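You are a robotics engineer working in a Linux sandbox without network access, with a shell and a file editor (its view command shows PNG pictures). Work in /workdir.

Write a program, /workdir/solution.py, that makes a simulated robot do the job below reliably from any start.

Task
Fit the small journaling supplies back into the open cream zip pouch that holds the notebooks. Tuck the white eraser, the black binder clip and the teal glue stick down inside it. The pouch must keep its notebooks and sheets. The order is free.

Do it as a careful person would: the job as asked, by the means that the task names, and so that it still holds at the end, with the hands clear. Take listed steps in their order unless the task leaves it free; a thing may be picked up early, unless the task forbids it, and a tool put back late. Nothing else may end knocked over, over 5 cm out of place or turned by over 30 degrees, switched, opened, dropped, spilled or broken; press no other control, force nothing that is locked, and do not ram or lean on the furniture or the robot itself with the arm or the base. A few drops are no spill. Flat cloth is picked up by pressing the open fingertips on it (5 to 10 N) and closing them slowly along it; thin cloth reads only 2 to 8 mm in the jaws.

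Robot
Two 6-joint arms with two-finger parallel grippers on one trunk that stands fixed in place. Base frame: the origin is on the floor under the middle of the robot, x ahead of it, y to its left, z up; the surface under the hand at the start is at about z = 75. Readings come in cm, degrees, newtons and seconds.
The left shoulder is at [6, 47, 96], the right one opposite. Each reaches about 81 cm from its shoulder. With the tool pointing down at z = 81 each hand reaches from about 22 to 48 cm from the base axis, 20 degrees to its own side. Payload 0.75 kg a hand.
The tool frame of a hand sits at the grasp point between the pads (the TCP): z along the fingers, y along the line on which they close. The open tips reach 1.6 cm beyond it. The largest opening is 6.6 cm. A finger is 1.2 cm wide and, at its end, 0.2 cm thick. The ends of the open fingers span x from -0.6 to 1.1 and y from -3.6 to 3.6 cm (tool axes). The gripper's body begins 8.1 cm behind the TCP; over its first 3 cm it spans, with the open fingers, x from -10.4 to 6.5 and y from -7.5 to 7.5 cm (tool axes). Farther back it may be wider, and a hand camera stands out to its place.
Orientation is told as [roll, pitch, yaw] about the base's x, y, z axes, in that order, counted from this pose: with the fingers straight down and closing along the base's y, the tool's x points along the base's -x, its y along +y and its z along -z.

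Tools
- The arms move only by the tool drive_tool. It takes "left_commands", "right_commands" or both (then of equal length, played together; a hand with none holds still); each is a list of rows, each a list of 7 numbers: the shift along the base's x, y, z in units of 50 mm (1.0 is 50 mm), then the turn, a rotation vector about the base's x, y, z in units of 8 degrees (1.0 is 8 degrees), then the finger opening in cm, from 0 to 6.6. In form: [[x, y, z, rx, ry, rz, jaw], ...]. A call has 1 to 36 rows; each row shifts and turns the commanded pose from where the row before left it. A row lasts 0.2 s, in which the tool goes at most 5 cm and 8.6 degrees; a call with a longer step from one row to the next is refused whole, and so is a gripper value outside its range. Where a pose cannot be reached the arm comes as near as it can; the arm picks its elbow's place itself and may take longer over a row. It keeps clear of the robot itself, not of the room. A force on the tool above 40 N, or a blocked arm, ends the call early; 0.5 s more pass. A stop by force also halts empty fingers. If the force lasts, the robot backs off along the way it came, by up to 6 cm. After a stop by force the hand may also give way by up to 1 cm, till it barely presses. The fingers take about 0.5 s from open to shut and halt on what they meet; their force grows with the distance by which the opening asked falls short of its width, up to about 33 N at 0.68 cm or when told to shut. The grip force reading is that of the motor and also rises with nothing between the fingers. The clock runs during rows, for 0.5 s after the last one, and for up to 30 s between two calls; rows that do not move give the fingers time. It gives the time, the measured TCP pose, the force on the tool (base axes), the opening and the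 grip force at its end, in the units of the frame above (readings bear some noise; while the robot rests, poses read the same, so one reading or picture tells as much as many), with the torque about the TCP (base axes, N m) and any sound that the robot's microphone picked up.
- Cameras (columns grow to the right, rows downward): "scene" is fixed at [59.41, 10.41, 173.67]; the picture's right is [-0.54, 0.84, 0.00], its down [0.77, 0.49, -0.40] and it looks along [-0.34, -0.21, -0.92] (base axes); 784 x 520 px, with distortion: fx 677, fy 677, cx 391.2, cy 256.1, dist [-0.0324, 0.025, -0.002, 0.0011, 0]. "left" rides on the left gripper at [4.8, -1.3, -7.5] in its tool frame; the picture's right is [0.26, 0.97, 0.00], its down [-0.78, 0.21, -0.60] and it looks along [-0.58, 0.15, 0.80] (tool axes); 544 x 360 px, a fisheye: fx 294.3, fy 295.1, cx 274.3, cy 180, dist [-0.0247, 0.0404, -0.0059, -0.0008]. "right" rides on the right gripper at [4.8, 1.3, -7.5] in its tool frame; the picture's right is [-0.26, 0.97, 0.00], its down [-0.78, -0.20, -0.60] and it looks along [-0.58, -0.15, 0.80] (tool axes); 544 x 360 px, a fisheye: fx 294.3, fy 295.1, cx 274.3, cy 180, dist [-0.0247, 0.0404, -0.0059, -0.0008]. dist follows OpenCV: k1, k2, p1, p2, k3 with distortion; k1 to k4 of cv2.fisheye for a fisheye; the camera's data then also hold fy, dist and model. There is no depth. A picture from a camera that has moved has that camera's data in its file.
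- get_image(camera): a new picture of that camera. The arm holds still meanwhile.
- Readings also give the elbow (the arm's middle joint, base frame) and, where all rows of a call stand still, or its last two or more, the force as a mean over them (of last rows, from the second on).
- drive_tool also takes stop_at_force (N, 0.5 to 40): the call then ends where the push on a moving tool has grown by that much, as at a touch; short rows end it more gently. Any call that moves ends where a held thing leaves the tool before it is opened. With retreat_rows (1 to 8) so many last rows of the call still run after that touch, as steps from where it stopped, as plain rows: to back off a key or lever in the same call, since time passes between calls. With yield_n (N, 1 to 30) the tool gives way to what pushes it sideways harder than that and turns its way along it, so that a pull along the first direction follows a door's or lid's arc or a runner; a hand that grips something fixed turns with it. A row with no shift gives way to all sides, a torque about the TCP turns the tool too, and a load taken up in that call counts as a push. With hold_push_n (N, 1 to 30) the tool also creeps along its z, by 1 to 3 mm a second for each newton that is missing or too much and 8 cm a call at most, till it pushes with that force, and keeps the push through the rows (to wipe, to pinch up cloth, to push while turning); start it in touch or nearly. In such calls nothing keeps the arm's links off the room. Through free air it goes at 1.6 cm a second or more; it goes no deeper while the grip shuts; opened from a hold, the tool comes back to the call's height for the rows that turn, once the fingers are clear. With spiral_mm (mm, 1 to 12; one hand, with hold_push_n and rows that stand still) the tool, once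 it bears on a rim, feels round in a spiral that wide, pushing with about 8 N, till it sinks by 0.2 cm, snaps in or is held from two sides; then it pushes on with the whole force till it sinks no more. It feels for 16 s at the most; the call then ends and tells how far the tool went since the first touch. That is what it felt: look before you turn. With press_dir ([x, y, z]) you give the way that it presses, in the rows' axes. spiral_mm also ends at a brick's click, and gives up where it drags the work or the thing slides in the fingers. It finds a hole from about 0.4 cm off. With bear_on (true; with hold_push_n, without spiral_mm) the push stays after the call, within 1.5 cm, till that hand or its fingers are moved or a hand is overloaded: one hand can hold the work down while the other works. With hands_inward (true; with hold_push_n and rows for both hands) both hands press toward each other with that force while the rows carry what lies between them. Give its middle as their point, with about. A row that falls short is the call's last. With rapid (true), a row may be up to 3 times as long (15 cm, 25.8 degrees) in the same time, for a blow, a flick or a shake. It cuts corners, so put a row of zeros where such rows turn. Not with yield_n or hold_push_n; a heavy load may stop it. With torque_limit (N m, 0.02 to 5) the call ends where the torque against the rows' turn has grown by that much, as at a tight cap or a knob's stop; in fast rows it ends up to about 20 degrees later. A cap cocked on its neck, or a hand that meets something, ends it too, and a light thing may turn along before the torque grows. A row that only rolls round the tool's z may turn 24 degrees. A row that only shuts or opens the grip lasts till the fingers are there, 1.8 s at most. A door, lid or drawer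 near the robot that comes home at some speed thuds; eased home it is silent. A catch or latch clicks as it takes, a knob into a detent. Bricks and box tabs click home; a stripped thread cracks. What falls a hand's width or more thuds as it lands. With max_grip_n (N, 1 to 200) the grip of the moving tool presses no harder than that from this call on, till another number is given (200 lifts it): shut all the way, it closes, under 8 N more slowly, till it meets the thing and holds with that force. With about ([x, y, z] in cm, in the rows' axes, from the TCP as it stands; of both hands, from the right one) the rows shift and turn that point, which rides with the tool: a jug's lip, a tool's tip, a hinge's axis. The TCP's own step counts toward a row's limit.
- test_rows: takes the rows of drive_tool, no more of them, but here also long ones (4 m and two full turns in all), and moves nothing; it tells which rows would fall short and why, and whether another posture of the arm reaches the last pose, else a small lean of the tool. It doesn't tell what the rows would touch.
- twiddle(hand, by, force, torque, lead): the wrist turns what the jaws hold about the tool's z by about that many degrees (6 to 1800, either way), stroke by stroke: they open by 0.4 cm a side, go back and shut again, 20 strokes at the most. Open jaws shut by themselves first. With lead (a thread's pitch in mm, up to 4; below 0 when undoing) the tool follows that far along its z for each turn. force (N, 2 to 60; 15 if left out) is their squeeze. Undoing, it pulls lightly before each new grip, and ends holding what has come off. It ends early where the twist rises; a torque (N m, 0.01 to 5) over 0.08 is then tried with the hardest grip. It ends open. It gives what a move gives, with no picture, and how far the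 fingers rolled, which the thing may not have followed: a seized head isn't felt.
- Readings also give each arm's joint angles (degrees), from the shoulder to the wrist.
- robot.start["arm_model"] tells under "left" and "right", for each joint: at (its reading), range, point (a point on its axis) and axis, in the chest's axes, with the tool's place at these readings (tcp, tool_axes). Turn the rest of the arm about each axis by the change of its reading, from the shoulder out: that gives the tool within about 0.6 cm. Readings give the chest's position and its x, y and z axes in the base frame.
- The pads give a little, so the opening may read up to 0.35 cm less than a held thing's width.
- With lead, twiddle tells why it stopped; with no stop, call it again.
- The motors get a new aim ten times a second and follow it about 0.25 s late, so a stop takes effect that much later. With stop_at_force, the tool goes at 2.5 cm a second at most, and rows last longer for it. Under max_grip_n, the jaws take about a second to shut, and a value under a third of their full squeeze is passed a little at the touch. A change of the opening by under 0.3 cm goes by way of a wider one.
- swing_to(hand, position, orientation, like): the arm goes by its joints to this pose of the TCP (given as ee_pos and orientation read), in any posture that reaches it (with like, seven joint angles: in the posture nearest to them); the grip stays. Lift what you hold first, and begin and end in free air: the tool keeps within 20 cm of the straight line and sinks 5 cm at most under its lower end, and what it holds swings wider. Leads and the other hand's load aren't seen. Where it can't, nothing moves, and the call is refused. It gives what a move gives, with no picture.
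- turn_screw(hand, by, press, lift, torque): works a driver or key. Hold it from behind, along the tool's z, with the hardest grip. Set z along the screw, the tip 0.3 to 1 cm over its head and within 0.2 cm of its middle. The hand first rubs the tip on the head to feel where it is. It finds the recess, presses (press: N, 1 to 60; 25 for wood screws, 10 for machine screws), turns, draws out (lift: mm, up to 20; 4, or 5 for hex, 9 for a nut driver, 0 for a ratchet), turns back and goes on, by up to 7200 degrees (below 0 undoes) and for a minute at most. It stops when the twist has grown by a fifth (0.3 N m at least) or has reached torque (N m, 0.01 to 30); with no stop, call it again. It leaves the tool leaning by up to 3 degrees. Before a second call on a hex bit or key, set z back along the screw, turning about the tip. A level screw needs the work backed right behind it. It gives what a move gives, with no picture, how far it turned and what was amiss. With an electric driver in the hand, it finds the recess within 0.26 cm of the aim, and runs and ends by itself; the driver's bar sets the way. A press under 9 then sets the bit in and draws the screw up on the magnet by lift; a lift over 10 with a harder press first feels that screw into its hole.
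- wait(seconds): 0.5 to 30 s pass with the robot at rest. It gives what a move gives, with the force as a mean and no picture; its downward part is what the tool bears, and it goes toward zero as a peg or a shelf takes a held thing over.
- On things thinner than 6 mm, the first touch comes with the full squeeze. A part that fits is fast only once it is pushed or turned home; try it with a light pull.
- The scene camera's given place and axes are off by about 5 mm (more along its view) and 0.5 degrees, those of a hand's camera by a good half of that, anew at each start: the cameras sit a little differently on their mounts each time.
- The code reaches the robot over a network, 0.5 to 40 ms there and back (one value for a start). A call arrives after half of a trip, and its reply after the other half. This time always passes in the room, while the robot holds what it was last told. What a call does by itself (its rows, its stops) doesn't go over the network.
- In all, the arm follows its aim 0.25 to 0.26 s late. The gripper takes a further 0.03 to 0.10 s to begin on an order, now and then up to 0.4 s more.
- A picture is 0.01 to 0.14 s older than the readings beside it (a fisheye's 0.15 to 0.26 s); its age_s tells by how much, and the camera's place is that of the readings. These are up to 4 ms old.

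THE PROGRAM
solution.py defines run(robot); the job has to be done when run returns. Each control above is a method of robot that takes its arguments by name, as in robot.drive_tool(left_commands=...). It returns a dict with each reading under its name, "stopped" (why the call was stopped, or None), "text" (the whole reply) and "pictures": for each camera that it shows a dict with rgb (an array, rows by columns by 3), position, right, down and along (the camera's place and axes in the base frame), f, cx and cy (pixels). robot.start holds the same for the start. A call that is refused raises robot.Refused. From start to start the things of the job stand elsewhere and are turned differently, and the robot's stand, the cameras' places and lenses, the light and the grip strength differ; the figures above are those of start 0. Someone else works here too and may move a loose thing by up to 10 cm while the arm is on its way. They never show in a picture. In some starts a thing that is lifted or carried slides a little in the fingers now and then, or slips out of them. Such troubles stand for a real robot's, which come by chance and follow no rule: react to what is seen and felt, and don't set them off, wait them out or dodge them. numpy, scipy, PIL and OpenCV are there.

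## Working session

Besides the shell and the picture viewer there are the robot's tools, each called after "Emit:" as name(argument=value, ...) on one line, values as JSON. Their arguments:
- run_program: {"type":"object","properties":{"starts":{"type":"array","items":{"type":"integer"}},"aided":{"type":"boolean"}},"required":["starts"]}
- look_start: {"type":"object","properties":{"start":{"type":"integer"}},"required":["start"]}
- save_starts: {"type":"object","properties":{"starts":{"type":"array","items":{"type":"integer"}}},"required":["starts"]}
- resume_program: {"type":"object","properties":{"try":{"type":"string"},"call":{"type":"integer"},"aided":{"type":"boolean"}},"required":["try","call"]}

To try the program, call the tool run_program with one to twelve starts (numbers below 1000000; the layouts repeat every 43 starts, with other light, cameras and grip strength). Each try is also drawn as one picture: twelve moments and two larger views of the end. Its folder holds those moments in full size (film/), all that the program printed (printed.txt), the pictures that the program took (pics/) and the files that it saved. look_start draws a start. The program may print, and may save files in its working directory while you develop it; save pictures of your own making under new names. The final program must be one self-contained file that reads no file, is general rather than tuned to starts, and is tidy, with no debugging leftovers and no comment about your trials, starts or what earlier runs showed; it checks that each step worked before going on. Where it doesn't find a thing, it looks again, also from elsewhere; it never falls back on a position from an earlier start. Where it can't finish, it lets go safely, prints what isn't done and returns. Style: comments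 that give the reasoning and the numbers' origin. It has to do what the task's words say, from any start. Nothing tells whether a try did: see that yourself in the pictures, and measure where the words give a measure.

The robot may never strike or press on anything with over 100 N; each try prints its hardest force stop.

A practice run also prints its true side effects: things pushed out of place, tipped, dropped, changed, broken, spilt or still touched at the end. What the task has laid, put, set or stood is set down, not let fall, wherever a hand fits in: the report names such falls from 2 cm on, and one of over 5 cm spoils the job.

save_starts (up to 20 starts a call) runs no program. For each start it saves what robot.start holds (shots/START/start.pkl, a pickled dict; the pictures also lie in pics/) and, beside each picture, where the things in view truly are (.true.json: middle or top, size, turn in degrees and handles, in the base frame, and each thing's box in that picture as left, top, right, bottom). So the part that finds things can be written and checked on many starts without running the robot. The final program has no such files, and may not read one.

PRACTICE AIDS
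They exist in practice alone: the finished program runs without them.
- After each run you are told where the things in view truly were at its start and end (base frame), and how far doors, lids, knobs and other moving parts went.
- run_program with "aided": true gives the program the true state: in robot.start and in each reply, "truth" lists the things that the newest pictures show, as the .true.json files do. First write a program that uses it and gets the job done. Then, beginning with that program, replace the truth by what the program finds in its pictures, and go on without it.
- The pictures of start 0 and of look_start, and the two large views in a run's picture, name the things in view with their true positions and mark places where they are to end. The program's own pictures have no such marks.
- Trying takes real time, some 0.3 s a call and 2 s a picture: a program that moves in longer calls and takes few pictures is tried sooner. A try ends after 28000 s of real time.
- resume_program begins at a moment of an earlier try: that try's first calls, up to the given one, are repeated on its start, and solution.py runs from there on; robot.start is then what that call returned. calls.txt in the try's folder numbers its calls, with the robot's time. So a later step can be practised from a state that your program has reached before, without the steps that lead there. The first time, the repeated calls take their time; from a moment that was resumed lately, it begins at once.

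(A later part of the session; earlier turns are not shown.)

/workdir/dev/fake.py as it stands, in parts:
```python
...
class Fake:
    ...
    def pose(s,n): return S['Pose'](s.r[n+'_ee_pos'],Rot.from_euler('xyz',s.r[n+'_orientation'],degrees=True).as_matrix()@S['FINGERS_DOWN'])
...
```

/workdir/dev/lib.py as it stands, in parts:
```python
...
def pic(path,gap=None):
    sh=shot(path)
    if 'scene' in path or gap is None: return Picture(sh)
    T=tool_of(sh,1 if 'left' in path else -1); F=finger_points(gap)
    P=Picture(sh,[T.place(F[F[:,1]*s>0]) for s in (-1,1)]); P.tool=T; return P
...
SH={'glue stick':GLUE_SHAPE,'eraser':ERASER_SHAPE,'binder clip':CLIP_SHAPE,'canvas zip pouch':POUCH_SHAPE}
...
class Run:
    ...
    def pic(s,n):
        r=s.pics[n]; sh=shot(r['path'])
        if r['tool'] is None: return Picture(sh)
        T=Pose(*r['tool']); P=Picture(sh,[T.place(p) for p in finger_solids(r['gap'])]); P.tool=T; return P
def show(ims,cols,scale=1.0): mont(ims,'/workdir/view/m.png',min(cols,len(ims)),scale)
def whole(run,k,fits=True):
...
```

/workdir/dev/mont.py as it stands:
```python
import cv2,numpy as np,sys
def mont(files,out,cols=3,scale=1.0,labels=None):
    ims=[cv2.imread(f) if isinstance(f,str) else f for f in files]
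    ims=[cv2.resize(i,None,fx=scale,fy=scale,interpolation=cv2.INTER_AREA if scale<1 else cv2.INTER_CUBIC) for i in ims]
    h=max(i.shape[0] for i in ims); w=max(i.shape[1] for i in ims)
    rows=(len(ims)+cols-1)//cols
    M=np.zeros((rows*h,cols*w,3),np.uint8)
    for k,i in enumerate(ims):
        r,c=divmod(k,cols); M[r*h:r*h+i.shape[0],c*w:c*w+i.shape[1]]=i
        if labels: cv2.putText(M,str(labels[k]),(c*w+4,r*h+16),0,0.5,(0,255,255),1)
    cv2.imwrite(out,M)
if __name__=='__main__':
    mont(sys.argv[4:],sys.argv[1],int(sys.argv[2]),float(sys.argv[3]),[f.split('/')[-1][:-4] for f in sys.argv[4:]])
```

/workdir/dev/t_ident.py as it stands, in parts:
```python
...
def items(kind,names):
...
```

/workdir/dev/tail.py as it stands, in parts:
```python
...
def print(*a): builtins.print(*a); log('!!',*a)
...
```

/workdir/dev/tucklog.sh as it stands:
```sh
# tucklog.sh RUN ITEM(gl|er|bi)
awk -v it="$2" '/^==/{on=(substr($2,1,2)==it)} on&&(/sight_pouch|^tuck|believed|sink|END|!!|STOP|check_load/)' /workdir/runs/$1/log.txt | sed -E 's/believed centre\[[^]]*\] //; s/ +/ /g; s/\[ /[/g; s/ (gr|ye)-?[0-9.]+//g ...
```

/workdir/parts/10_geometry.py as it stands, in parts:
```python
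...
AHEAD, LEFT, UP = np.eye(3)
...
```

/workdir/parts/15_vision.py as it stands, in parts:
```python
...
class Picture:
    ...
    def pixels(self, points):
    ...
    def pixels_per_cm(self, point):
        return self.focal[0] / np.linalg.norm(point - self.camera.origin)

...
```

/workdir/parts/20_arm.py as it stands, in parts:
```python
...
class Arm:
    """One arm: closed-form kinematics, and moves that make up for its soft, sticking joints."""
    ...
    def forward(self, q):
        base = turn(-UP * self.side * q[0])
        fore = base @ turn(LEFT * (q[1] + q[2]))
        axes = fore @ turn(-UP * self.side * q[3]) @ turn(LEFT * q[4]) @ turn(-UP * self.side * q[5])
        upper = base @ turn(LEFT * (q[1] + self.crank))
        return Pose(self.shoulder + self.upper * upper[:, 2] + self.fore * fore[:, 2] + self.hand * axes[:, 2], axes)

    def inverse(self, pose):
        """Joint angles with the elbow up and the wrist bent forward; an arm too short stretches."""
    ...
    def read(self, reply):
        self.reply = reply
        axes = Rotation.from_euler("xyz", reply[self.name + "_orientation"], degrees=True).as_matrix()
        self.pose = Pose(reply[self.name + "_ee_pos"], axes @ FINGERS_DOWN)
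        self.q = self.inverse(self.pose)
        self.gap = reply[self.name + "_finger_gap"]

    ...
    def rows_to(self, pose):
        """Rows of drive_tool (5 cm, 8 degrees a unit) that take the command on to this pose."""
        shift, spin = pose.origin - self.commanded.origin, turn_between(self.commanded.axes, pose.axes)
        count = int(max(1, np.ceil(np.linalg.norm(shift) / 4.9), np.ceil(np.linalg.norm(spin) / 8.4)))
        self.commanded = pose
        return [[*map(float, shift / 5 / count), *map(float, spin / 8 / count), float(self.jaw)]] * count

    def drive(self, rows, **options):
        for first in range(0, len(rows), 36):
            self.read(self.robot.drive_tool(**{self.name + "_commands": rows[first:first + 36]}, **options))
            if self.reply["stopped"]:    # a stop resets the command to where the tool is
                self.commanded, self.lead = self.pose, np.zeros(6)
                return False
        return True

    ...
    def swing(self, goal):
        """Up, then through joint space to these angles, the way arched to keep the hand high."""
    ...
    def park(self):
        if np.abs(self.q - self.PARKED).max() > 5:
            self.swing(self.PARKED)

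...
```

```bash
cd /workdir && cat > dev/drives.py <<'E'
exec(open('/workdir/dev/lib.py').read())
run=Run(sys.argv[1]); a,b=int(sys.argv[2]),int(sys.argv[3])
np.set_printoptions(suppress=True,linewidth=200)
for r in run.R:
    if r['kind']=='drive' and a<=r['n']<=b: print(r['n'],'/'.join(r['who'][:3]),r['rows'],'cmd',r['cmd'].round(2),'pos-cmd',(r['pos']-r['cmd']).round(2),'F',r['force'],r['gap'],r['stop'] or '')
    if r['kind']=='pic' and a<=int(r['pic'][:3])<=b: print(r['pic'],{k[:8]:(v['centre'],v.get('tilt')) for k,v in r['truth'].items() if k in SH})
E
python dev/drives.py 022_start18 23 44; python dev/drives.py 022_start15 95 128
```

```text
023_left {'glue sti': ([60.9, 11.7, 94.1], 4), 'canvas z': ([62.1, -0.5, 80.8], None), 'eraser': ([27.0, 17.4, 75.6], 0), 'binder c': ([36.7, -15.1, 75.8], 0)}
24 follow/line/g 12 cmd [ 57.81  -0.36 101.41] pos-cmd [ 0.28  0.01 -3.51] F [ 32.3 -22.9   2.2] 2.24 
025_left {'glue sti': ([58.1, -0.3, 92.6], 6), 'canvas z': ([62.1, -0.5, 80.8], None), 'eraser': ([27.0, 17.4, 75.6], 0), 'binder c': ([36.7, -15.1, 75.8], 0)}
26 follow/line/g 1 cmd [ 57.82  -0.33 101.06] pos-cmd [ 0.25 -0.02 -3.43] F [ 31.5 -22.7   1.3] 2.24 
27 follow/line/g 1 cmd [ 58.15   0.04 100.72] pos-cmd [ 0.14 -0.14 -3.01] F [ 17.8 -12.9  -0.5] 2.24 
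28 follow/line/g 1 cmd [ 58.16   0.06 100.37] pos-cmd [ 0.15 -0.19 -2.81] F [ 27.8 -20.1   0.9] 2.24 
29 follow/line/g 1 cmd [ 58.17   0.09 100.03] pos-cmd [ 0.1  -0.19 -3.31] F [ 30.  -21.7   0. ] 2.24 
30 follow/line/g 1 cmd [58.17  0.12 96.13] pos-cmd [ 0.08 -0.19  0.32] F [ 22.9 -15.8   9.5] 2.24 
31 follow/line/g 1 cmd [58.17  0.15 95.79] pos-cmd [ 0.1  -0.15  0.67] F [ 18.5 -13.5  11.4] 2.24 
32 follow/line/g 1 cmd [58.17  0.19 95.45] pos-cmd [0.04 0.14 0.02] F [ 3.5 -2.9  3.8] 2.24 
33 follow/line/g 1 cmd [58.17  0.22 95.1 ] pos-cmd [-0.03  0.2  -0.11] F [ 6.7 -3.8  5.9] 2.24 
34 follow/line/g 1 cmd [58.16  0.26 94.76] pos-cmd [-0.02  0.09  0.12] F [ 5.9 -2.8  6.6] 2.24 
35 follow/line/g 1 cmd [58.16  0.29 94.42] pos-cmd [-0.07  0.1   0.05] F [ 5.6 -3.6  5.8] 2.24 
36 follow/line/g 1 cmd [58.16  0.32 94.07] pos-cmd [-0.01  0.09  0.32] F [ 5.4 -3.3  6.5] 2.24 
37 follow/line/g 1 cmd [58.16  0.36 93.73] pos-cmd [0.06 0.06 0.33] F [ 4.4 -2.8  6.6] 2.24 
38 follow/line/g 1 cmd [58.16  0.36 93.73] pos-cmd [0.06 0.07 0.29] F [ 3.6 -2.2  6.4] 2.24 
039_left {'glue sti': ([57.9, 0.8, 89.0], 14), 'canvas z': ([62.5, 2.3, 80.2], None), 'eraser': ([27.0, 17.4, 75.6], 0), 'binder c': ([36.7, -15.1, 75.8], 0)}
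40 follow/line/g 5 cmd [ 58.31   0.26 103.2 ] pos-cmd [ 0.31 -0.05 -1.48] F [-19.3  13.8  -7.1] 2.24 
41 follow/swing/travel 4 cmd [56.37  8.1  99.46] pos-cmd [ 0.18  0.   -2.65] F [ 24.4 -12.7  -1.4] 2.24 
42 follow/line/g 3 cmd [ 56.5    7.53 102.54] pos-cmd [ 0.27  0.22 -3.21] F [ 7.1 -3.9 -7.4] 2.24 
043_left {'glue sti': ([56.4, 7.9, 94.3], 14), 'canvas z': ([63.3, 8.1, 77.9], None), 'eraser': ([27.0, 17.4, 75.6], 0), 'binder c': ([36.7, -15.1, 75.8], 0)}
44 follow/line/g 5 cmd [ 57.35  13.96 101.57] pos-cmd [ 0.31 -0.09 -2.44] F [ 22.6 -10.1  -2.4] 2.24 
095_right {'glue sti': ([53.9, 0.8, 80.9], 0), 'canvas z': ([62.0, -0.5, 80.7], None), 'eraser': ([56.0, -6.3, 91.4], 93), 'binder c': ([37.8, -26.5, 75.8], 0)}
96 follow/line/g 9 cmd [61.59 -1.61 94.56] pos-cmd [ 0.02 -0.2  -0.08] F [3.7 1.  5.5] 2.07 
097_right {'glue sti': ([53.9, 0.8, 80.9], 0), 'canvas z': ([62.0, -0.5, 80.7], None), 'eraser': ([62.1, 0.4, 89.4], 93), 'binder c': ([37.8, -26.5, 75.8], 0)}
98 follow/line/g 1 cmd [61.59 -1.63 94.22] pos-cmd [-0.   -0.15 -0.07] F [6.5 3.7 6.5] 2.07 
99 follow/line/g 1 cmd [61.59 -1.65 93.87] pos-cmd [0.08 0.01 0.22] F [20.9 13.2  8.9] 2.07 
100 follow/line/g 1 cmd [61.59 -1.66 93.53] pos-cmd [0.08 0.1  0.54] F [21.8 12.2 10.6] 2.07 
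101 follow/line/g 1 cmd [61.59 -1.68 93.18] pos-cmd [0.11 0.21 0.86] F [21.8 12.7 11.3] 2.07 
102 follow/line/g 1 cmd [61.59 -1.68 94.12] pos-cmd [ 0.04  0.04 -0.04] F [-6.5 -4.1  1.7] 2.07 
103_right {'glue sti': ([53.9, 1.1, 80.9], 2), 'canvas z': ([62.0, -0.4, 80.7], None), 'eraser': ([62.0, 0.6, 89.0], 94), 'binder c': ([37.8, -26.5, 75.8], 0)}
104 follow/line/g 2 cmd [62.03 -2.02 95.37] pos-cmd [-0.33  0.01 -0.47] F [-27.2 -15.4  -1.9] 2.07 
105 follow/line/g 2 cmd [61.88 -2.05 94.04] pos-cmd [-0.1   0.21  0.07] F [23.3 14.5  9.2] 2.07 
106 follow/line/g 2 cmd [61.81 -1.68 98.73] pos-cmd [ 0.01 -0.29 -3.05] F [ 3.9  1.  -3. ] 2.07 
107_right {'glue sti': ([53.9, 0.9, 81.0], 0), 'canvas z': ([62.0, -0.5, 80.7], None), 'eraser': ([62.4, 0.2, 90.6], 93), 'binder c': ([37.8, -26.5, 75.8], 0)}
108 follow/line/g 8 cmd [61.49 -4.86 96.52] pos-cmd [-0.21  0.2  -2.36] F [25.8 14.7  0.7] 2.07 
109_right {'glue sti': ([53.8, 0.1, 81.1], 7), 'canvas z': ([61.9, -1.2, 80.6], None), 'eraser': ([61.6, -2.4, 89.0], 93), 'binder c': ([37.8, -26.5, 75.8], 0)}
110 follow/line/g 1 cmd [61.39 -4.93 92.67] pos-cmd [-0.06  0.24  1.37] F [6.4 3.9 9.3] 2.07 
111 follow/line/g 1 cmd [61.39 -4.94 92.29] pos-cmd [-0.02  0.3   1.73] F [ 7.9  5.1 12.5] 2.07 
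112 follow/line/g 1 cmd [61.39 -4.96 91.92] pos-cmd [0.06 0.42 2.05] F [16.1  8.7 15.3] 2.07 
113 follow/line/g 1 cmd [61.39 -4.97 91.54] pos-cmd [-0.    0.24  1.81] F [3.7 1.1 9.2] 2.1 
114 follow/line/g 1 cmd [61.39 -4.99 91.16] pos-cmd [-0.17  0.32  1.44] F [ 2.4  1.5 10.7] 2.1 
115 follow/line/g 1 cmd [61.39 -5.   90.78] pos-cmd [-0.26  0.29  1.07] F [2.8 2.3 9. ] 2.1 
116 follow/line/g 1 cmd [61.39 -5.   90.78] pos-cmd [-0.25  0.29  1.  ] F [1.6 2.5 7.4] 2.1 
117_right {'glue sti': ([54.1, 2.4, 80.9], 14), 'canvas z': ([62.1, 0.8, 80.6], None), 'eraser': ([61.8, -0.7, 87.8], 134), 'binder c': ([37.8, -26.5, 75.8], 0)}
118 follow/line/g 2 cmd [61.84 -4.8  91.94] pos-cmd [-0.35  0.02 -0.31] F [-23.3 -11.5   0.8] 2.07 
119 follow/line/g 1 cmd [61.53 -4.97 90.57] pos-cmd [-0.19  0.14  0.1 ] F [8.9 6.  6.4] 2.1 
120 follow/line/g 1 cmd [61.46 -4.96 90.05] pos-cmd [-0.14  0.15  0.47] F [6.  4.1 6.3] 2.07 
121 follow/line/g 1 cmd [61.4  -4.94 89.52] pos-cmd [-0.08  0.16  0.86] F [3.  1.5 8. ] 2.07 
122 follow/line/g 1 cmd [61.4  -4.94 89.52] pos-cmd [-0.08  0.16  0.83] F [3.4 1.6 8.3] 2.07 
123_right {'glue sti': ([54.1, 2.8, 80.8], 18), 'canvas z': ([62.2, 1.2, 80.4], None), 'eraser': ([62.2, -0.3, 87.0], 148), 'binder c': ([37.8, -26.5, 75.8], 0)}
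124 <genexpr>/set_jaws/sinks 1 cmd [61.4  -4.94 89.52] pos-cmd [-0.09  0.02  0.15] F [1.3 1.7 4.6] 2.97 
125 <genexpr>/set_jaws/sinks 1 cmd [61.4  -4.94 89.52] pos-cmd [-0.2  -0.05 -0.31] F [6.3 3.3 3.6] 1.17 
126 <genexpr>/set_jaws/let_go 1 cmd [61.4  -4.94 89.52] pos-cmd [-0.22 -0.03 -0.31] F [3.1 2.  3.5] 2.07 
127 follow/line/g 9 cmd [ 60.82  -6.85 100.61] pos-cmd [-0.1   0.08 -3.59] F [ 1.9  2.6 -8.2] 2.07 
128_right {'glue sti': ([55.4, 10.4, 76.4], 90), 'canvas z': ([63.1, 7.5, 77.8], None), 'eraser': ([64.3, 28.9, 75.6], 0), 'binder c': ([37.8, -26.5, 75.8], 0)}
```

```bash
cd /workdir && for s in 19 17 4; do echo "#### $s"; sh dev/tucklog.sh 022_start$s er | cut -c1-120; done; head -c 600 runs/022_start19/calls.txt; cat dev/tuckerr.py
```

```text
#### 19
!! eraser: it is no longer where it was
hit>hit> 169_right check_load er q0.39 r0.02 v1.00 d[-0.8 0. -0.4] w[-0. -0. 1.]
 169_right sight_pouch ca q0.52 r0.00 v0.64 d[-1. 0.1 0.2] w[1. -2. 2.]
 171_right sight_pouch ca q0.53 r0.00 v1.00 d[-0.3 -0.2 -0.2] w[-2. -1. 0.]
tuck right q[25. 36. 71. 59. 39. 103.] tilt52 foot[-4.3 0. 5.7]
 foot[0.6 -11.8 89.5] | er[0.4 -13.8 93.5] t94 [90.3, 96.6]
 173_right check_load er q0.43 r0.01 v1.00 d[-0.2 -0. 0.3] w[-0. 5. -0.]
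hit> foot[0.6 -0.7 86.7] | er[0.1 -2.2 90.7] t91 [87.6, 93.9]
 foot[0.6 -0.7 86.8] | er[0.2 -2.1 90.8] t91 [87.6, 94.0]
 foot[0.9 -3.5 87.3] | er[0.6 -5. 91.3] t92 [88.1, 94.5]
FREE> foot[0.4 -3.5 84.2] | er[0.2 -4.9 88.1] t91 [85.0, 91.3]
FREE> foot[0.3 -3.4 81.6] | er[0. -4.8 85.6] t91 [82.4, 88.8]
 END gl[-8.3 -0. 81. ] t1 [76.2, 85.9] | er[-5.4 -6.3 75.6] t180 [75.0, 76.2] | bi[-36.8 -8.5 75.8] t0 [75.0, 76.7] [62.
!! eraser: it went down outside the pouch
!! eraser: it is not to be seen
!! eraser: it is not to be seen
!! eraser: no hand can get at it
!! eraser: no hand can get at it
!! Not in the pouch: eraser.
#### 17
!! eraser: it is no longer where it was
 119_right check_load er q0.40 r-0.08 v1.00 d[-0.4 0.2 -0.3] w[-0. 1. -1.]
 119_right sight_pouch ca q0.60 r0.00 v0.75 d[0.6 -0.2 0.1] w[0. 0. -2.]
 121_right sight_pouch ca q0.52 r0.00 v1.00 d[0.1 0.1 0.4] w[1. -0. 0.]
tuck right q[21. 33. 70. 50. 46. 109.] tilt54 foot[-4.2 -0.3 5.2]
 foot[-0.9 -12.7 92.2] | er[0.1 -12.4 95.2] t87 [92.1, 98.4] kr-2.8
 123_right check_load er q0.48 r0.01 v1.00 d[-0. 0. -0.] w[0. 0. 0.]
hit> foot[0.6 -0.1 86. ] | er[1.3 -0. 89. ] t87 [85.9, 92.1] kr-2.5
 foot[0.7 -1.1 86.1] | er[1.4 -0.9 89. ] t85 [85.9, 92.2] kr-2.8
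 foot[1. -3.5 86.4] | er[1.8 -3.3 89.4] t87 [86.2, 92.5] kr-3.2
FREE> foot[0.6 -3.6 83.5] | er[1.4 -3.3 86.5] t86 [83.4, 89.6] kr-3.7
FREE> foot[0.5 -3.5 81.3] | er[1.3 -3.4 84.3] t86 [81.2, 87.5] kr-4.0
 END gl[-8.2 -0.1 80.8] t3 [75.9, 85.7] | er[1.6 -3. 79.5] t91 [76.3, 82.7] | bi[-36.2 -25.7 75.8] t0 [75.0, 76.7] [62.1
#### 4
!! eraser: the grip is not sound
!! eraser: the grip is not sound
!! eraser: it is not to be seen
!! eraser: it is not to be seen
!! eraser: it is not to be seen
!! eraser: it is not to be seen
!! Not in the pouch: eraser.
1 3.6 s drive_tool
2 7.2 s drive_tool
3 7.2 s get_image
4 14.9 s drive_tool
5 15.8 s drive_tool
6 15.8 s get_image
7 24.8 s drive_tool
8 25.9 s drive_tool
9 25.9 s get_image
10 27.9 s drive_tool
11 28.0 s get_image
12 30.2 s drive_tool
13 30.2 s get_image
14 31.7 s drive_tool
15 33.1 s drive_tool
16 35.2 s drive_tool
17 43.0 s drive_tool
18 44.9 s drive_tool
19 45.8 s drive_tool
20 45.8 s get_image
21 48.1 s drive_tool
22 48.1 s get_image
23 51.8 s drive_tool
24 51.8 s get_image
25 52.7 s drive_tool
26 53.5 s drive_tool
27 54.3 s drive_tool
28 55.0 s drive_tool
29 55.7 s drive_tool
30 56.4 s dimport re,sys,glob,numpy as np
vec=lambda s:np.array(s.split(),float)
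rows=[]
for pat in sys.argv[1:]:
  for f in sorted(glob.glob(f'/workdir/runs/{pat}*/log.txt')):
    L=open(f).read().split('\n'); w=0
    for i,l in enumerate(L):
        if 'check_load' in l and 'sight_pouch' in L[i+1]: w=0
        if 'sight_pouch' in l: w+=vec(re.search(r'w\[(.*?)\]',l)[1])[2]
        if l.startswith('tuck'):
            S=[]
            for m in L[i+1:i+6]:
                g=re.search(r'centre\[(.*?)\] foot\[(.*?)\] \| (..)\[(.*?)\]',m)
                if g: S.append((vec(g[1]),vec(g[4]),g[3]))
            if len(S)>1:
                e0=S[0][1]-S[0][0]; e1=S[1][1]-S[1][0]; d=S[1][0]-S[0][0]; pred=np.radians(w)*np.array([-d[1],d[0]])
                rows.append((*e0,*e1,*pred)); print(f.split('/')[-2][4:],S[0][2],l[5],e0.round(1),e1.round(1),pred.round(1))
R=np.array(rows); print('mean',R.mean(0).round(2),'\nsd',R.std(0).round(2))
for k in (0,.5,.75,1): print(k,(R[:,3:5]-k*R[:,6:8]).std(0).round(2))
```

```bash
cd /workdir && for s in 1 4 8 5; do echo "#### $s"; sh dev/tucklog.sh 022_start$s bi | cut -c1-120; done; cat dev/exp6.py | head -40; cat build.sh
```

```text
#### 1
 210_right check_load bi q0.48 r-0.46 v1.00 d[0. 0. -0.3] w[0. 3. -0.]
 210_right sight_pouch ca q0.59 r0.00 v0.68 d[0.1 -1.2 0.6] w[0. 1. -1.]
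 212_right sight_pouch ca q0.54 r0.00 v1.00 d[0.1 0.2 0.6] w[2. 2. -1.]
tuck right q[15. 46. 48. 43. 57. 116.] tilt47 foot[-2.8 0. 4.4]
 foot[1.8 -11.3 91.4] | bi[1.4 -11.8 94.3] t84 [91.5, 97.1] kr-3.6
 214_right check_load bi q0.42 r-0.14 v1.00 d[0. 0. 0.] w[0. 0. 1.]
hit> foot[-3.1 -0.8 85.1] | bi[-3.6 -1.3 88.1] t85 [85.3, 90.9] kr-3.5
 foot[-3.2 -0.9 85.6] | bi[-3.7 -1.3 88.6] t84 [85.8, 91.4] kr-3.6
 foot[-3.1 -3.5 85.2] | bi[-3.6 -4. 88.2] t85 [85.4, 91.0] kr-3.8
FREE> foot[-3.6 -3.2 82.8] | bi[-4.1 -3.8 85.8] t85 [82.9, 88.6] kr-3.8
FREE> foot[-3.3 -3.5 82. ] | bi[-3.8 -4. 84.9] t85 [82.1, 87.7] kr-4.0
 END gl[-8.2 -0.1 81. ] t5 [76.0, 85.9] | er[0.9 -3. 78.7] t95 [75.5, 81.9] | bi[-3.4 -3.5 84.1] t70 [81.2, 87.1] [67.1,
!! binder clip: it went down outside the pouch
!! binder clip: it is not to be seen
!! binder clip: it is not to be seen
!! binder clip: it is not to be seen
!! binder clip: it is not to be seen
!! Not in the pouch: binder clip.
#### 4
hit> 251_left check_load bi q0.48 r-0.74 v1.00 d[-0.1 -0.3 -0.2] w[1. 1. 0.]
 251_left sight_pouch ca q0.59 r0.00 v0.84 d[1.3 -1. 0.6] w[1. 1. 1.]
 253_left sight_pouch ca q0.55 r0.00 v0.96 d[-0.3 0.1 0.1] w[0. -1. 1.]
tuck left q[28. 35. 72. 61. 48. 96.] tilt51 foot[-3.1 -0.2 4. ]
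 foot[-4.9 11.6 91.8] | bi[-4.6 10.5 94.6] t87 [91.9, 97.3] kr-2.8
 255_left check_load bi q0.47 r-0.38 v1.00 d[-0.1 -0. -0.1] w[0. 3. -0.]
hit> foot[-2.9 -0.6 85.1] | bi[-2.5 -1.4 88. ] t88 [85.3, 90.7] kr-2.9
 foot[-3. -0.8 86.2] | bi[-2.6 -1.7 89. ] t88 [86.4, 91.7] kr-2.8
 foot[-3.2 -3.3 85.4] | bi[-2.7 -4.3 88.3] t87 [85.6, 91.0] kr-3.6
FREE> foot[-3.4 -3.2 82.3] | bi[-2.9 -4.1 85.2] t87 [82.5, 87.9] kr-3.6
FREE> foot[-3.3 -3.5 82.9] | bi[-2.8 -4.4 85.8] t88 [83.1, 88.5] kr-3.6
FREE> foot[-3.3 -3.3 81.7] | bi[-3.3 -2.6 84.7] t110 [81.8, 87.6] kr-2.3
hit> foot[-3.4 -3.4 82.2] | bi[-3.5 -2.6 85.2] t112 [82.3, 88.1] kr-2.7
 END gl[-8. -0.3 80.9] t5 [75.9, 85.8] | er[-39.6 6.9 75.6] t0 [75.0, 76.2] | bi[-3.2 -2.5 85.2] t108 [82.3, 88.1] [57.3
#### 8
hit> 227_right check_load bi q0.44 r-0.42 v1.00 d[-0.1 0.3 -0.1] w[0. 2. 0.]
 227_right sight_pouch ca q0.59 r0.00 v0.91 d[1.2 0.1 0.8] w[-1. -0. -3.]
tuck right q[24. 45. 54. 48. 59. 106.] tilt48 foot[-2.8 0.3 4.3]
 foot[-2.1 -8.2 89.9] | bi[-2. -8.7 93.1] t81 [90.3, 95.9] kr-2.3
 229_right check_load bi q0.57 r-0.37 v1.00 d[0. 0. 0.] w[-0. -2. 0.]
hit> foot[-3.4 -0.8 84.8] | bi[-3.1 -1.1 88.1] t82 [85.3, 90.8] kr-2.3
 foot[-3. -0.7 85.1] | bi[-2.8 -1.1 88.4] t81 [85.6, 91.2] kr-2.3
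 foot[-3.2 -3.4 85.3] | bi[-3. -3.7 88.7] t82 [85.9, 91.4] kr-2.8
FREE> foot[-3.2 -3.6 82.3] | bi[-3.1 -3.9 85.6] t82 [82.9, 88.4] kr-2.8
FREE> foot[-3.5 -3.6 81.6] | bi[-3.3 -3.9 84.9] t81 [82.2, 87.7] kr-2.6
FREE> foot[-3.4 -3.7 81.1] | bi[-3.2 -4.5 84.5] t73 [81.6, 87.3] kr-2.9
FREE> foot[-3.9 -3.4 80.6] | bi[-3.7 -4.5 84.2] t81 [81.4, 87.1] kr-3.0
 END gl[-7.5 -0.2 80.6] t9 [75.6, 85.6] | er[1.9 -3.3 78.5] t97 [75.4, 81.7] | bi[-3.8 -3.5 84.7] t63 [82.0, 87.4] [62.7
!! All three are in the pouch.
#### 5
hit> 192_right check_load bi q0.47 r-0.38 v1.00 d[-0.1 -0.1 -0.2] w[0. 1. 0.]
 192_right sight_pouch ca q0.48 r0.00 v0.85 d[0.5 1.8 2.3] w[2. -2. 2.]
 194_right sight_pouch ca q0.57 r0.00 v0.92 d[-0.5 -0.5 0.3] w[0. 0. 1.]
tuck right q[5. 53. 35. 50. 80. 101.] tilt49 foot[-3.1 -0. 4.2]
 foot[-0.2 -9.7 90.2] | bi[-0.5 -9.9 93.3] t78 [90.5, 96.1] kr-3.5
 196_right check_load bi q0.50 r-0.66 v1.00 d[0.1 -0. -0. ] w[-0. -0. 0.]
hit> foot[-3.1 -0.6 84.9] | bi[-3.9 -0.9 88.1] t79 [85.3, 90.8] kr-3.4
 foot[-3.2 -0.6 85.4] | bi[-3.9 -0.9 88.6] t78 [85.8, 91.4] kr-3.4
 foot[-3.4 -3.4 85.4] | bi[-4. -3.8 88.5] t78 [85.8, 91.3] kr-3.6
FREE> foot[-3.3 -3.6 82.7] | bi[-4. -4. 85.8] t78 [83.1, 88.6] kr-3.6
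FREE> foot[-3.4 -3.4 81.7] | bi[-4.1 -3.8 84.8] t78 [82.0, 87.6] kr-3.6
 END gl[-8.3 -0.3 80.9] t6 [75.9, 85.9] | er[0.5 -2.8 79. ] t90 [75.7, 82.2] | bi[-2.6 -3.9 80.2] t87 [77.1, 83.3] [66.9
!! All three are in the pouch.
def run(robot):
    arms=[Arm(robot,'left'),Arm(robot,'right')]
    for a in arms: a.swing(a.PARKED,100)
    T={t['name']:t for t in robot.get_image(camera='scene')['truth']}
    for n in ('binder clip','eraser','glue stick'):
        t=T[n]; c=np.array(t['centre']); a=arms[0] if c[1]>0 else arms[1]
        out=bearing(c-a.shoulder); side=t['yaw']+(90 if n=='eraser' else 0)
        side=out if n=='glue stick' else out+(side-out+90)%180-90
        for b in arms:
            if b is not a: b.swing(b.PARKED,95)
        top=Pose(at_height(c,92)-level(out)*2,hand_axes(out,37,True))
        if a.ease(top)>0: a.swing(a.inverse(top),88); robot.get_image(camera=a.name)
        p=Pose(at_height(c,79.5 if n!='glue stick' else 84)-level(side)*(3 if n!='glue stick' else 8),hand_axes(side,40))
        if a.ease(p)>0 and (p.origin-level(side)*14)[0]>22:
            a.swing(a.inverse(p.shifted(UP*14)),88); a.line(p.shifted(UP*3)); robot.get_image(camera=a.name); a.line(p); robot.get_image(camera=a.name); a.line(p.shifted(UP*14))
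cat /workdir/parts/*.py > /workdir/solution.py; [ "$1" = final ] || cat /workdir/dev/tail.py >> /workdir/solution.py
```

```bash
cd /workdir && cat dev/tuckpics.py; cat > /tmp/v.py <<'E'
exec(open('/workdir/dev/lib.py').read())
ims=[]
for n,ks in (('022_start15',['095_right','097_right','103_right']),('022_start19',['169_right','171_right','173_right'])):
    run=Run(n); ims+=[whole(run,k) for k in ks]
show(ims,3,1.0)
E
python /tmp/v.py
```

```text
# tuckpics.py  ITEM  N  RUN... : the last N hand pictures of the tuck of that item
exec(open('/workdir/dev/lib.py').read())
ims=[]; N=int(sys.argv[2])
for n in sys.argv[3:]:
    run=Run(n); ks=list(run.pics); L=[i for i,k in enumerate(ks) if run.pics[k]['load'] and run.pics[k]['load'][0][:2]==sys.argv[1]]
    for i in range(L[-1]+2-N,L[-1]+2): ims.append(cv2.resize(whole(run,ks[i])[:300,90:450],None,fx=.95,fy=.95)); cv2.putText(ims[-1],n[4:]+' '+ks[i],(3,15),0,.5,(0,255,255))
    sc=next(k for k in ks[L[-1]:] if 'scene' in k); P=run.pic(sc); c=np.array(run.pics[sc]['truth']['canvas zip pouch']['centre'])
    a,b=P.pixels(c); k=P.pixels_per_cm(c)*30/342
    ims.append(cv2.warpAffine(np.uint8(P.rgb[...,::-1]),np.array([[k,0,a-171*k],[0,k,b-142*k]]),(342,285),flags=cv2.INTER_CUBIC|cv2.WARP_INVERSE_MAP))
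show(ims,N+1)
```

View /workdir/view/m.png

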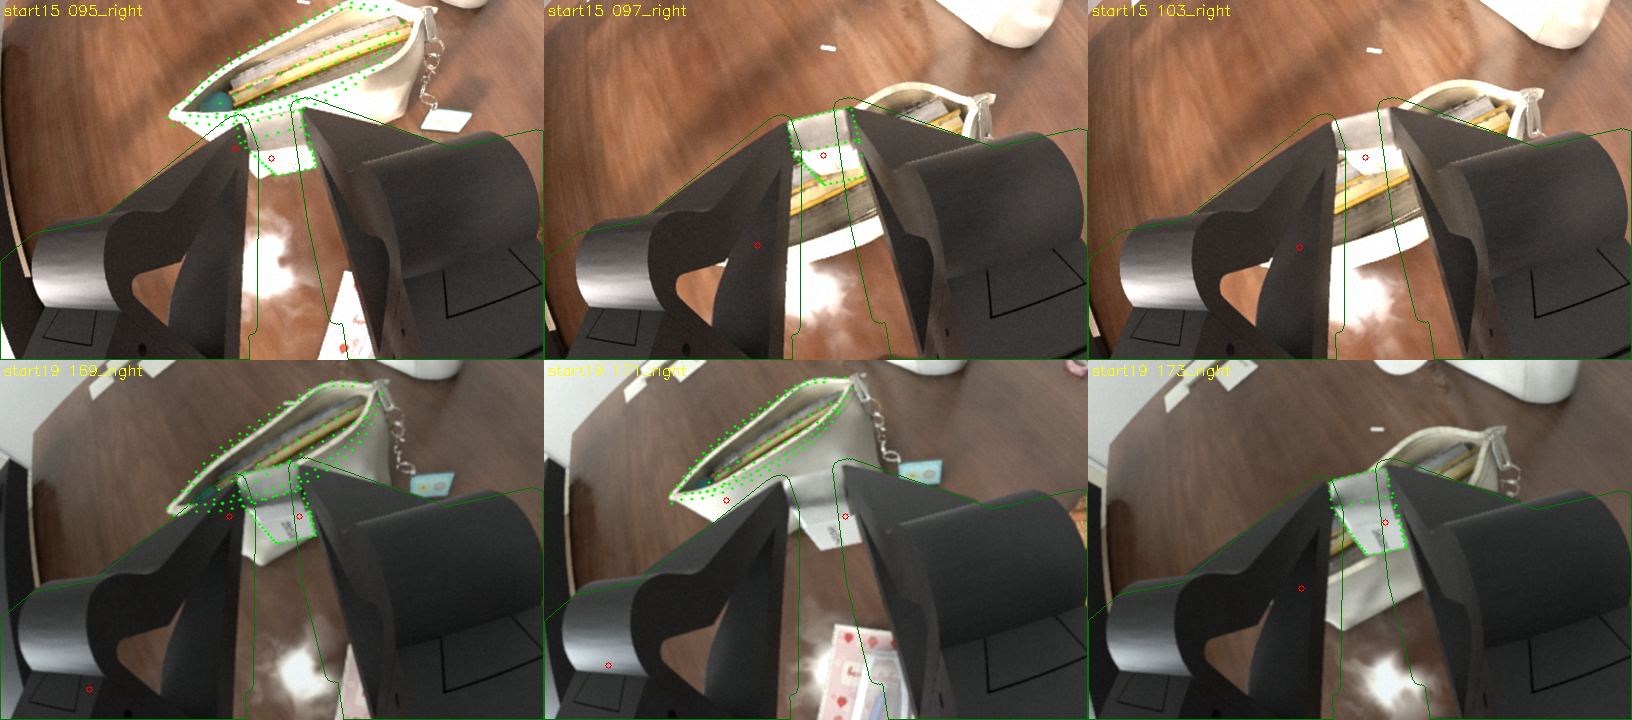

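```bash
cd /workdir && cat > /tmp/v.py <<'E'
exec(open('/workdir/dev/lib.py').read())
ims=[]
for n,ks in (('022_start15',['095_right']),('022_start19',['171_right','173_right'])):
    run=Run(n)
    for k in ks:
        ims.append(cv2.resize(np.uint8(run.pic(k).rgb[0:270,100:460,::-1]),None,fx=1.5,fy=1.5,interpolation=cv2.INTER_CUBIC))
for n in ('022_start15','022_start19'):
    run=Run(n); ks=[k for k in run.pics if 'scene' in k]
    for sc in ks[:2] if n.endswith('19') else ks[1:2]:
        P=run.pic(sc); c=np.array(run.pics[sc]['truth']['canvas zip pouch']['centre'])+6*UP
        a,b=P.pixels(c); k=P.pixels_per_cm(c)*30/540
        ims.append(cv2.warpAffine(np.uint8(P.rgb[...,::-1]),np.array([[k,0,a-270*k],[0,k,b-202*k]]),(540,405),flags=cv2.INTER_CUBIC|cv2.WARP_INVERSE_MAP))
show(ims,3,1.0)
E
python /tmp/v.py
```

```text
(no output)
```

View /workdir/view/m.png

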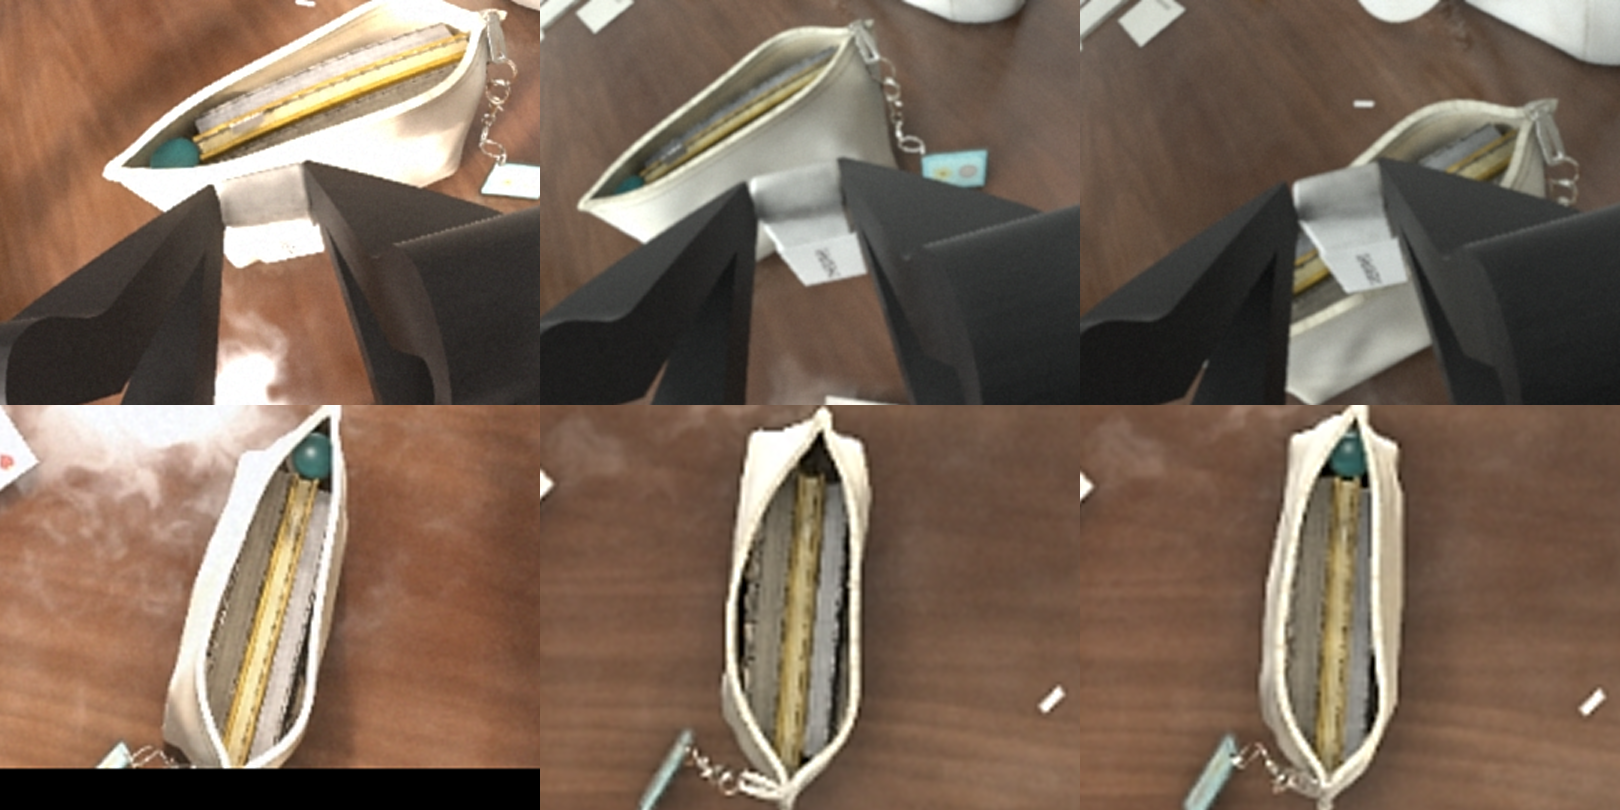

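```bash
cd /workdir && cp solution.py /tmp/sol022.py && cp -r parts parts_022 && cat > dev/exp7.py <<'E'
import pickle
def run(robot):
    arms=[Arm(robot,'left'),Arm(robot,'right')]; REC=[]
    for a in arms: a.park()
    for a,q0 in ((arms[1],[29,28,75,49,38,114]),(arms[0],[24,33,60,41,48,122]),(arms[1],[10,43,42,45,65,108])):
        for b in arms:
            if b is not a: b.park()
        a.swing(np.array(q0,float))
        qc=a.inverse(a.commanded)
        def go(tag):
            a.drive(a.rows_to(a.forward(qc))); r=a.reply
            REC.append(dict(arm=a.name,tag=tag,qc=qc.copy(),q=a.q.copy(),j=np.array(r[a.name+'_joint angles']),pos=a.pose.origin.copy(),F=r[a.name+'_contact_force'],T=r[a.name+'_ft_torque'],stop=r['stopped']))
        for j,step,n in ((1,-0.25,20),(2,-0.2,14),(0,0.1,10),(4,0.15,8)):
            for s in (1,-1,1):
                for k in range(n if s<0 or j!=1 else n): qc[j]+=s*step; go((tuple(q0),j,s))
            qc[j]-=n*step; go((tuple(q0),-1,0))
        # larger steps at once
        for j,step in ((1,-4.5),(2,-3)):
            for s in (1,-1,1,-1): qc[j]+=s*step; go((tuple(q0),10+j,s))
    pickle.dump(REC,open('rec.pkl','wb'))
E
cat parts/1*.py parts/20_arm.py dev/exp7.py > solution.py
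```

```text
(no output)
```

Emit:
run_program(starts=[15], aided=true)

```text
start 15: the program ran to its end; ended at 411 s after 511 calls; force stops 0; side effects: none; picture: runs/023_start15/film.png
truly, at the start (base frame, cm): glue stick middle [48.4, 8.3, 79.8], turned -70.0 degrees; canvas zip pouch middle [62.1, -0.5, 80.8]; eraser middle [34.3, -6.3, 75.6], turned -84.0 degrees; binder clip middle [37.8, -26.5, 75.8], turned 29.0 degrees; pen middle [51.0, -27.1, 76.0], turned -142.0 degrees; mesh pen pouch middle [53.2, -28.5, 76.5]; brush pen middle [53.7, -27.7, 76.1], turned 43.0 degrees; highlighter middle [55.9, -28.7, 76.5], turned 43.0 degrees; pink sticker book cover middle [54.4, -23.4, 75.5], turned to -0.0 degrees (shut 0.0, open 180.0); pen middle [56.2, -31.0, 76.1], turned -137.0 degrees; pink sticker book middle [54.3, -23.3, 75.2], turned -45.0 degrees; page flag dispenser middle [59.4, -28.3, 75.3], turned -45.0 degrees; correction tape middle [62.9, -30.1, 75.8], turned -137.0 degrees; sticker sheet middle [61.3, -3.0, 80.7], its own corners [[55.5, -2.3, 75.1], [67.0, -3.9, 75.1], [67.1, -3.5, 86.2], [55.6, -2.0, 86.2]], 10% lying open; kraft card middle [61.6, -3.2, 80.7], its own corners [[57.2, -2.8, 75.1], [66.1, -3.9, 75.1], [66.1, -3.5, 86.3], [57.2, -2.4, 86.3]], 12% lying open; sticker sheet middle [61.3, -2.8, 80.5], its own corners [[55.2, -2.1, 75.1], [67.3, -3.7, 75.1], [67.4, -3.5, 85.9], [55.3, -1.9, 85.9]], 10% lying open
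truly, at the end (base frame, cm): glue stick middle [48.4, 8.3, 79.8], turned -70.0 degrees; canvas zip pouch middle [62.1, -0.5, 80.8]; eraser middle [34.3, -6.3, 75.6], turned -84.0 degrees; binder clip middle [37.8, -26.5, 75.8], turned 29.0 degrees; key ring middle [70.6, -4.2, 86.8], turned to -3.5 degrees (shut 0.0, open 120.0); zip pull middle [70.9, -2.8, 87.7], turned to -5.5 degrees (shut 0.0, open 25.0); lobster clasp middle [70.7, -5.3, 84.7], turned to -1.4 degrees (shut 0.0, open 110.0); pouch zip slider middle [71.3, -1.5, 87.5], turned 168.0 degrees; correction tape middle [62.9, -30.1, 75.8], turned -137.0 degrees; page flag dispenser middle [59.4, -28.3, 75.3], turned -45.0 degrees; highlighter middle [55.9, -28.7, 76.5], turned 43.0 degrees; acrylic charm middle [72.7, -8.6, 77.0], turned to -6.6 degrees (shut 0.0, open 120.0); kraft card middle [61.6, -3.2, 80.7], its own corners [[57.2, -2.8, 75.1], [66.1, -3.9, 75.1], [66.1, -3.5, 86.3], [57.2, -2.4, 86.3]], 12% lying open; pen middle [56.2, -31.0, 76.1], turned -137.0 degrees; sticker sheet middle [61.3, -3.0, 80.7], its own corners [[55.5, -2.3, 75.1], [67.0, -3.9, 75.1], [67.1, -3.5, 86.2], [55.6, -2.0, 86.2]], 10% lying open; pink sticker book cover middle [54.4, -23.4, 75.5], turned to -0.0 degrees (shut 0.0, open 180.0)
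truly, parts that move: pink sticker book cover turns from 0 (shut) to 180 (open) degrees: -0 at the start, -0 to -0 on the way, -0 at the end; zip pull turns from 0 (shut) to 25 (open) degrees: -5.5 at the start, -5.5 to -5.5 on the way, -5.5 at the end; key ring turns from 0 (shut) to 120 (open) degrees: -3.5 at the start, -3.5 to -3.5 on the way, -3.5 at the end; grey notebook cover turns from 0 (shut) to 180 (open) degrees: -0 at the start, -0 to -0 on the way, -0 at the end; lobster clasp turns from 0 (shut) to 110 (open) degrees: -1.4 at the start, -1.4 to -1.4 on the way, -1.4 at the end; yellow notebook cover turns from 0 (shut) to 180 (open) degrees: 0 at the start, 0 to 0 on the way, 0 at the end; white memo book cover turns from 0 (shut) to 180 (open) degrees: -0 at the start, -0 to -0 on the way, -0 at the end; black sticker album cover turns from 0 (shut) to 180 (open) degrees: -0 at the start, -0 to -0 on the way, -0 at the end
```

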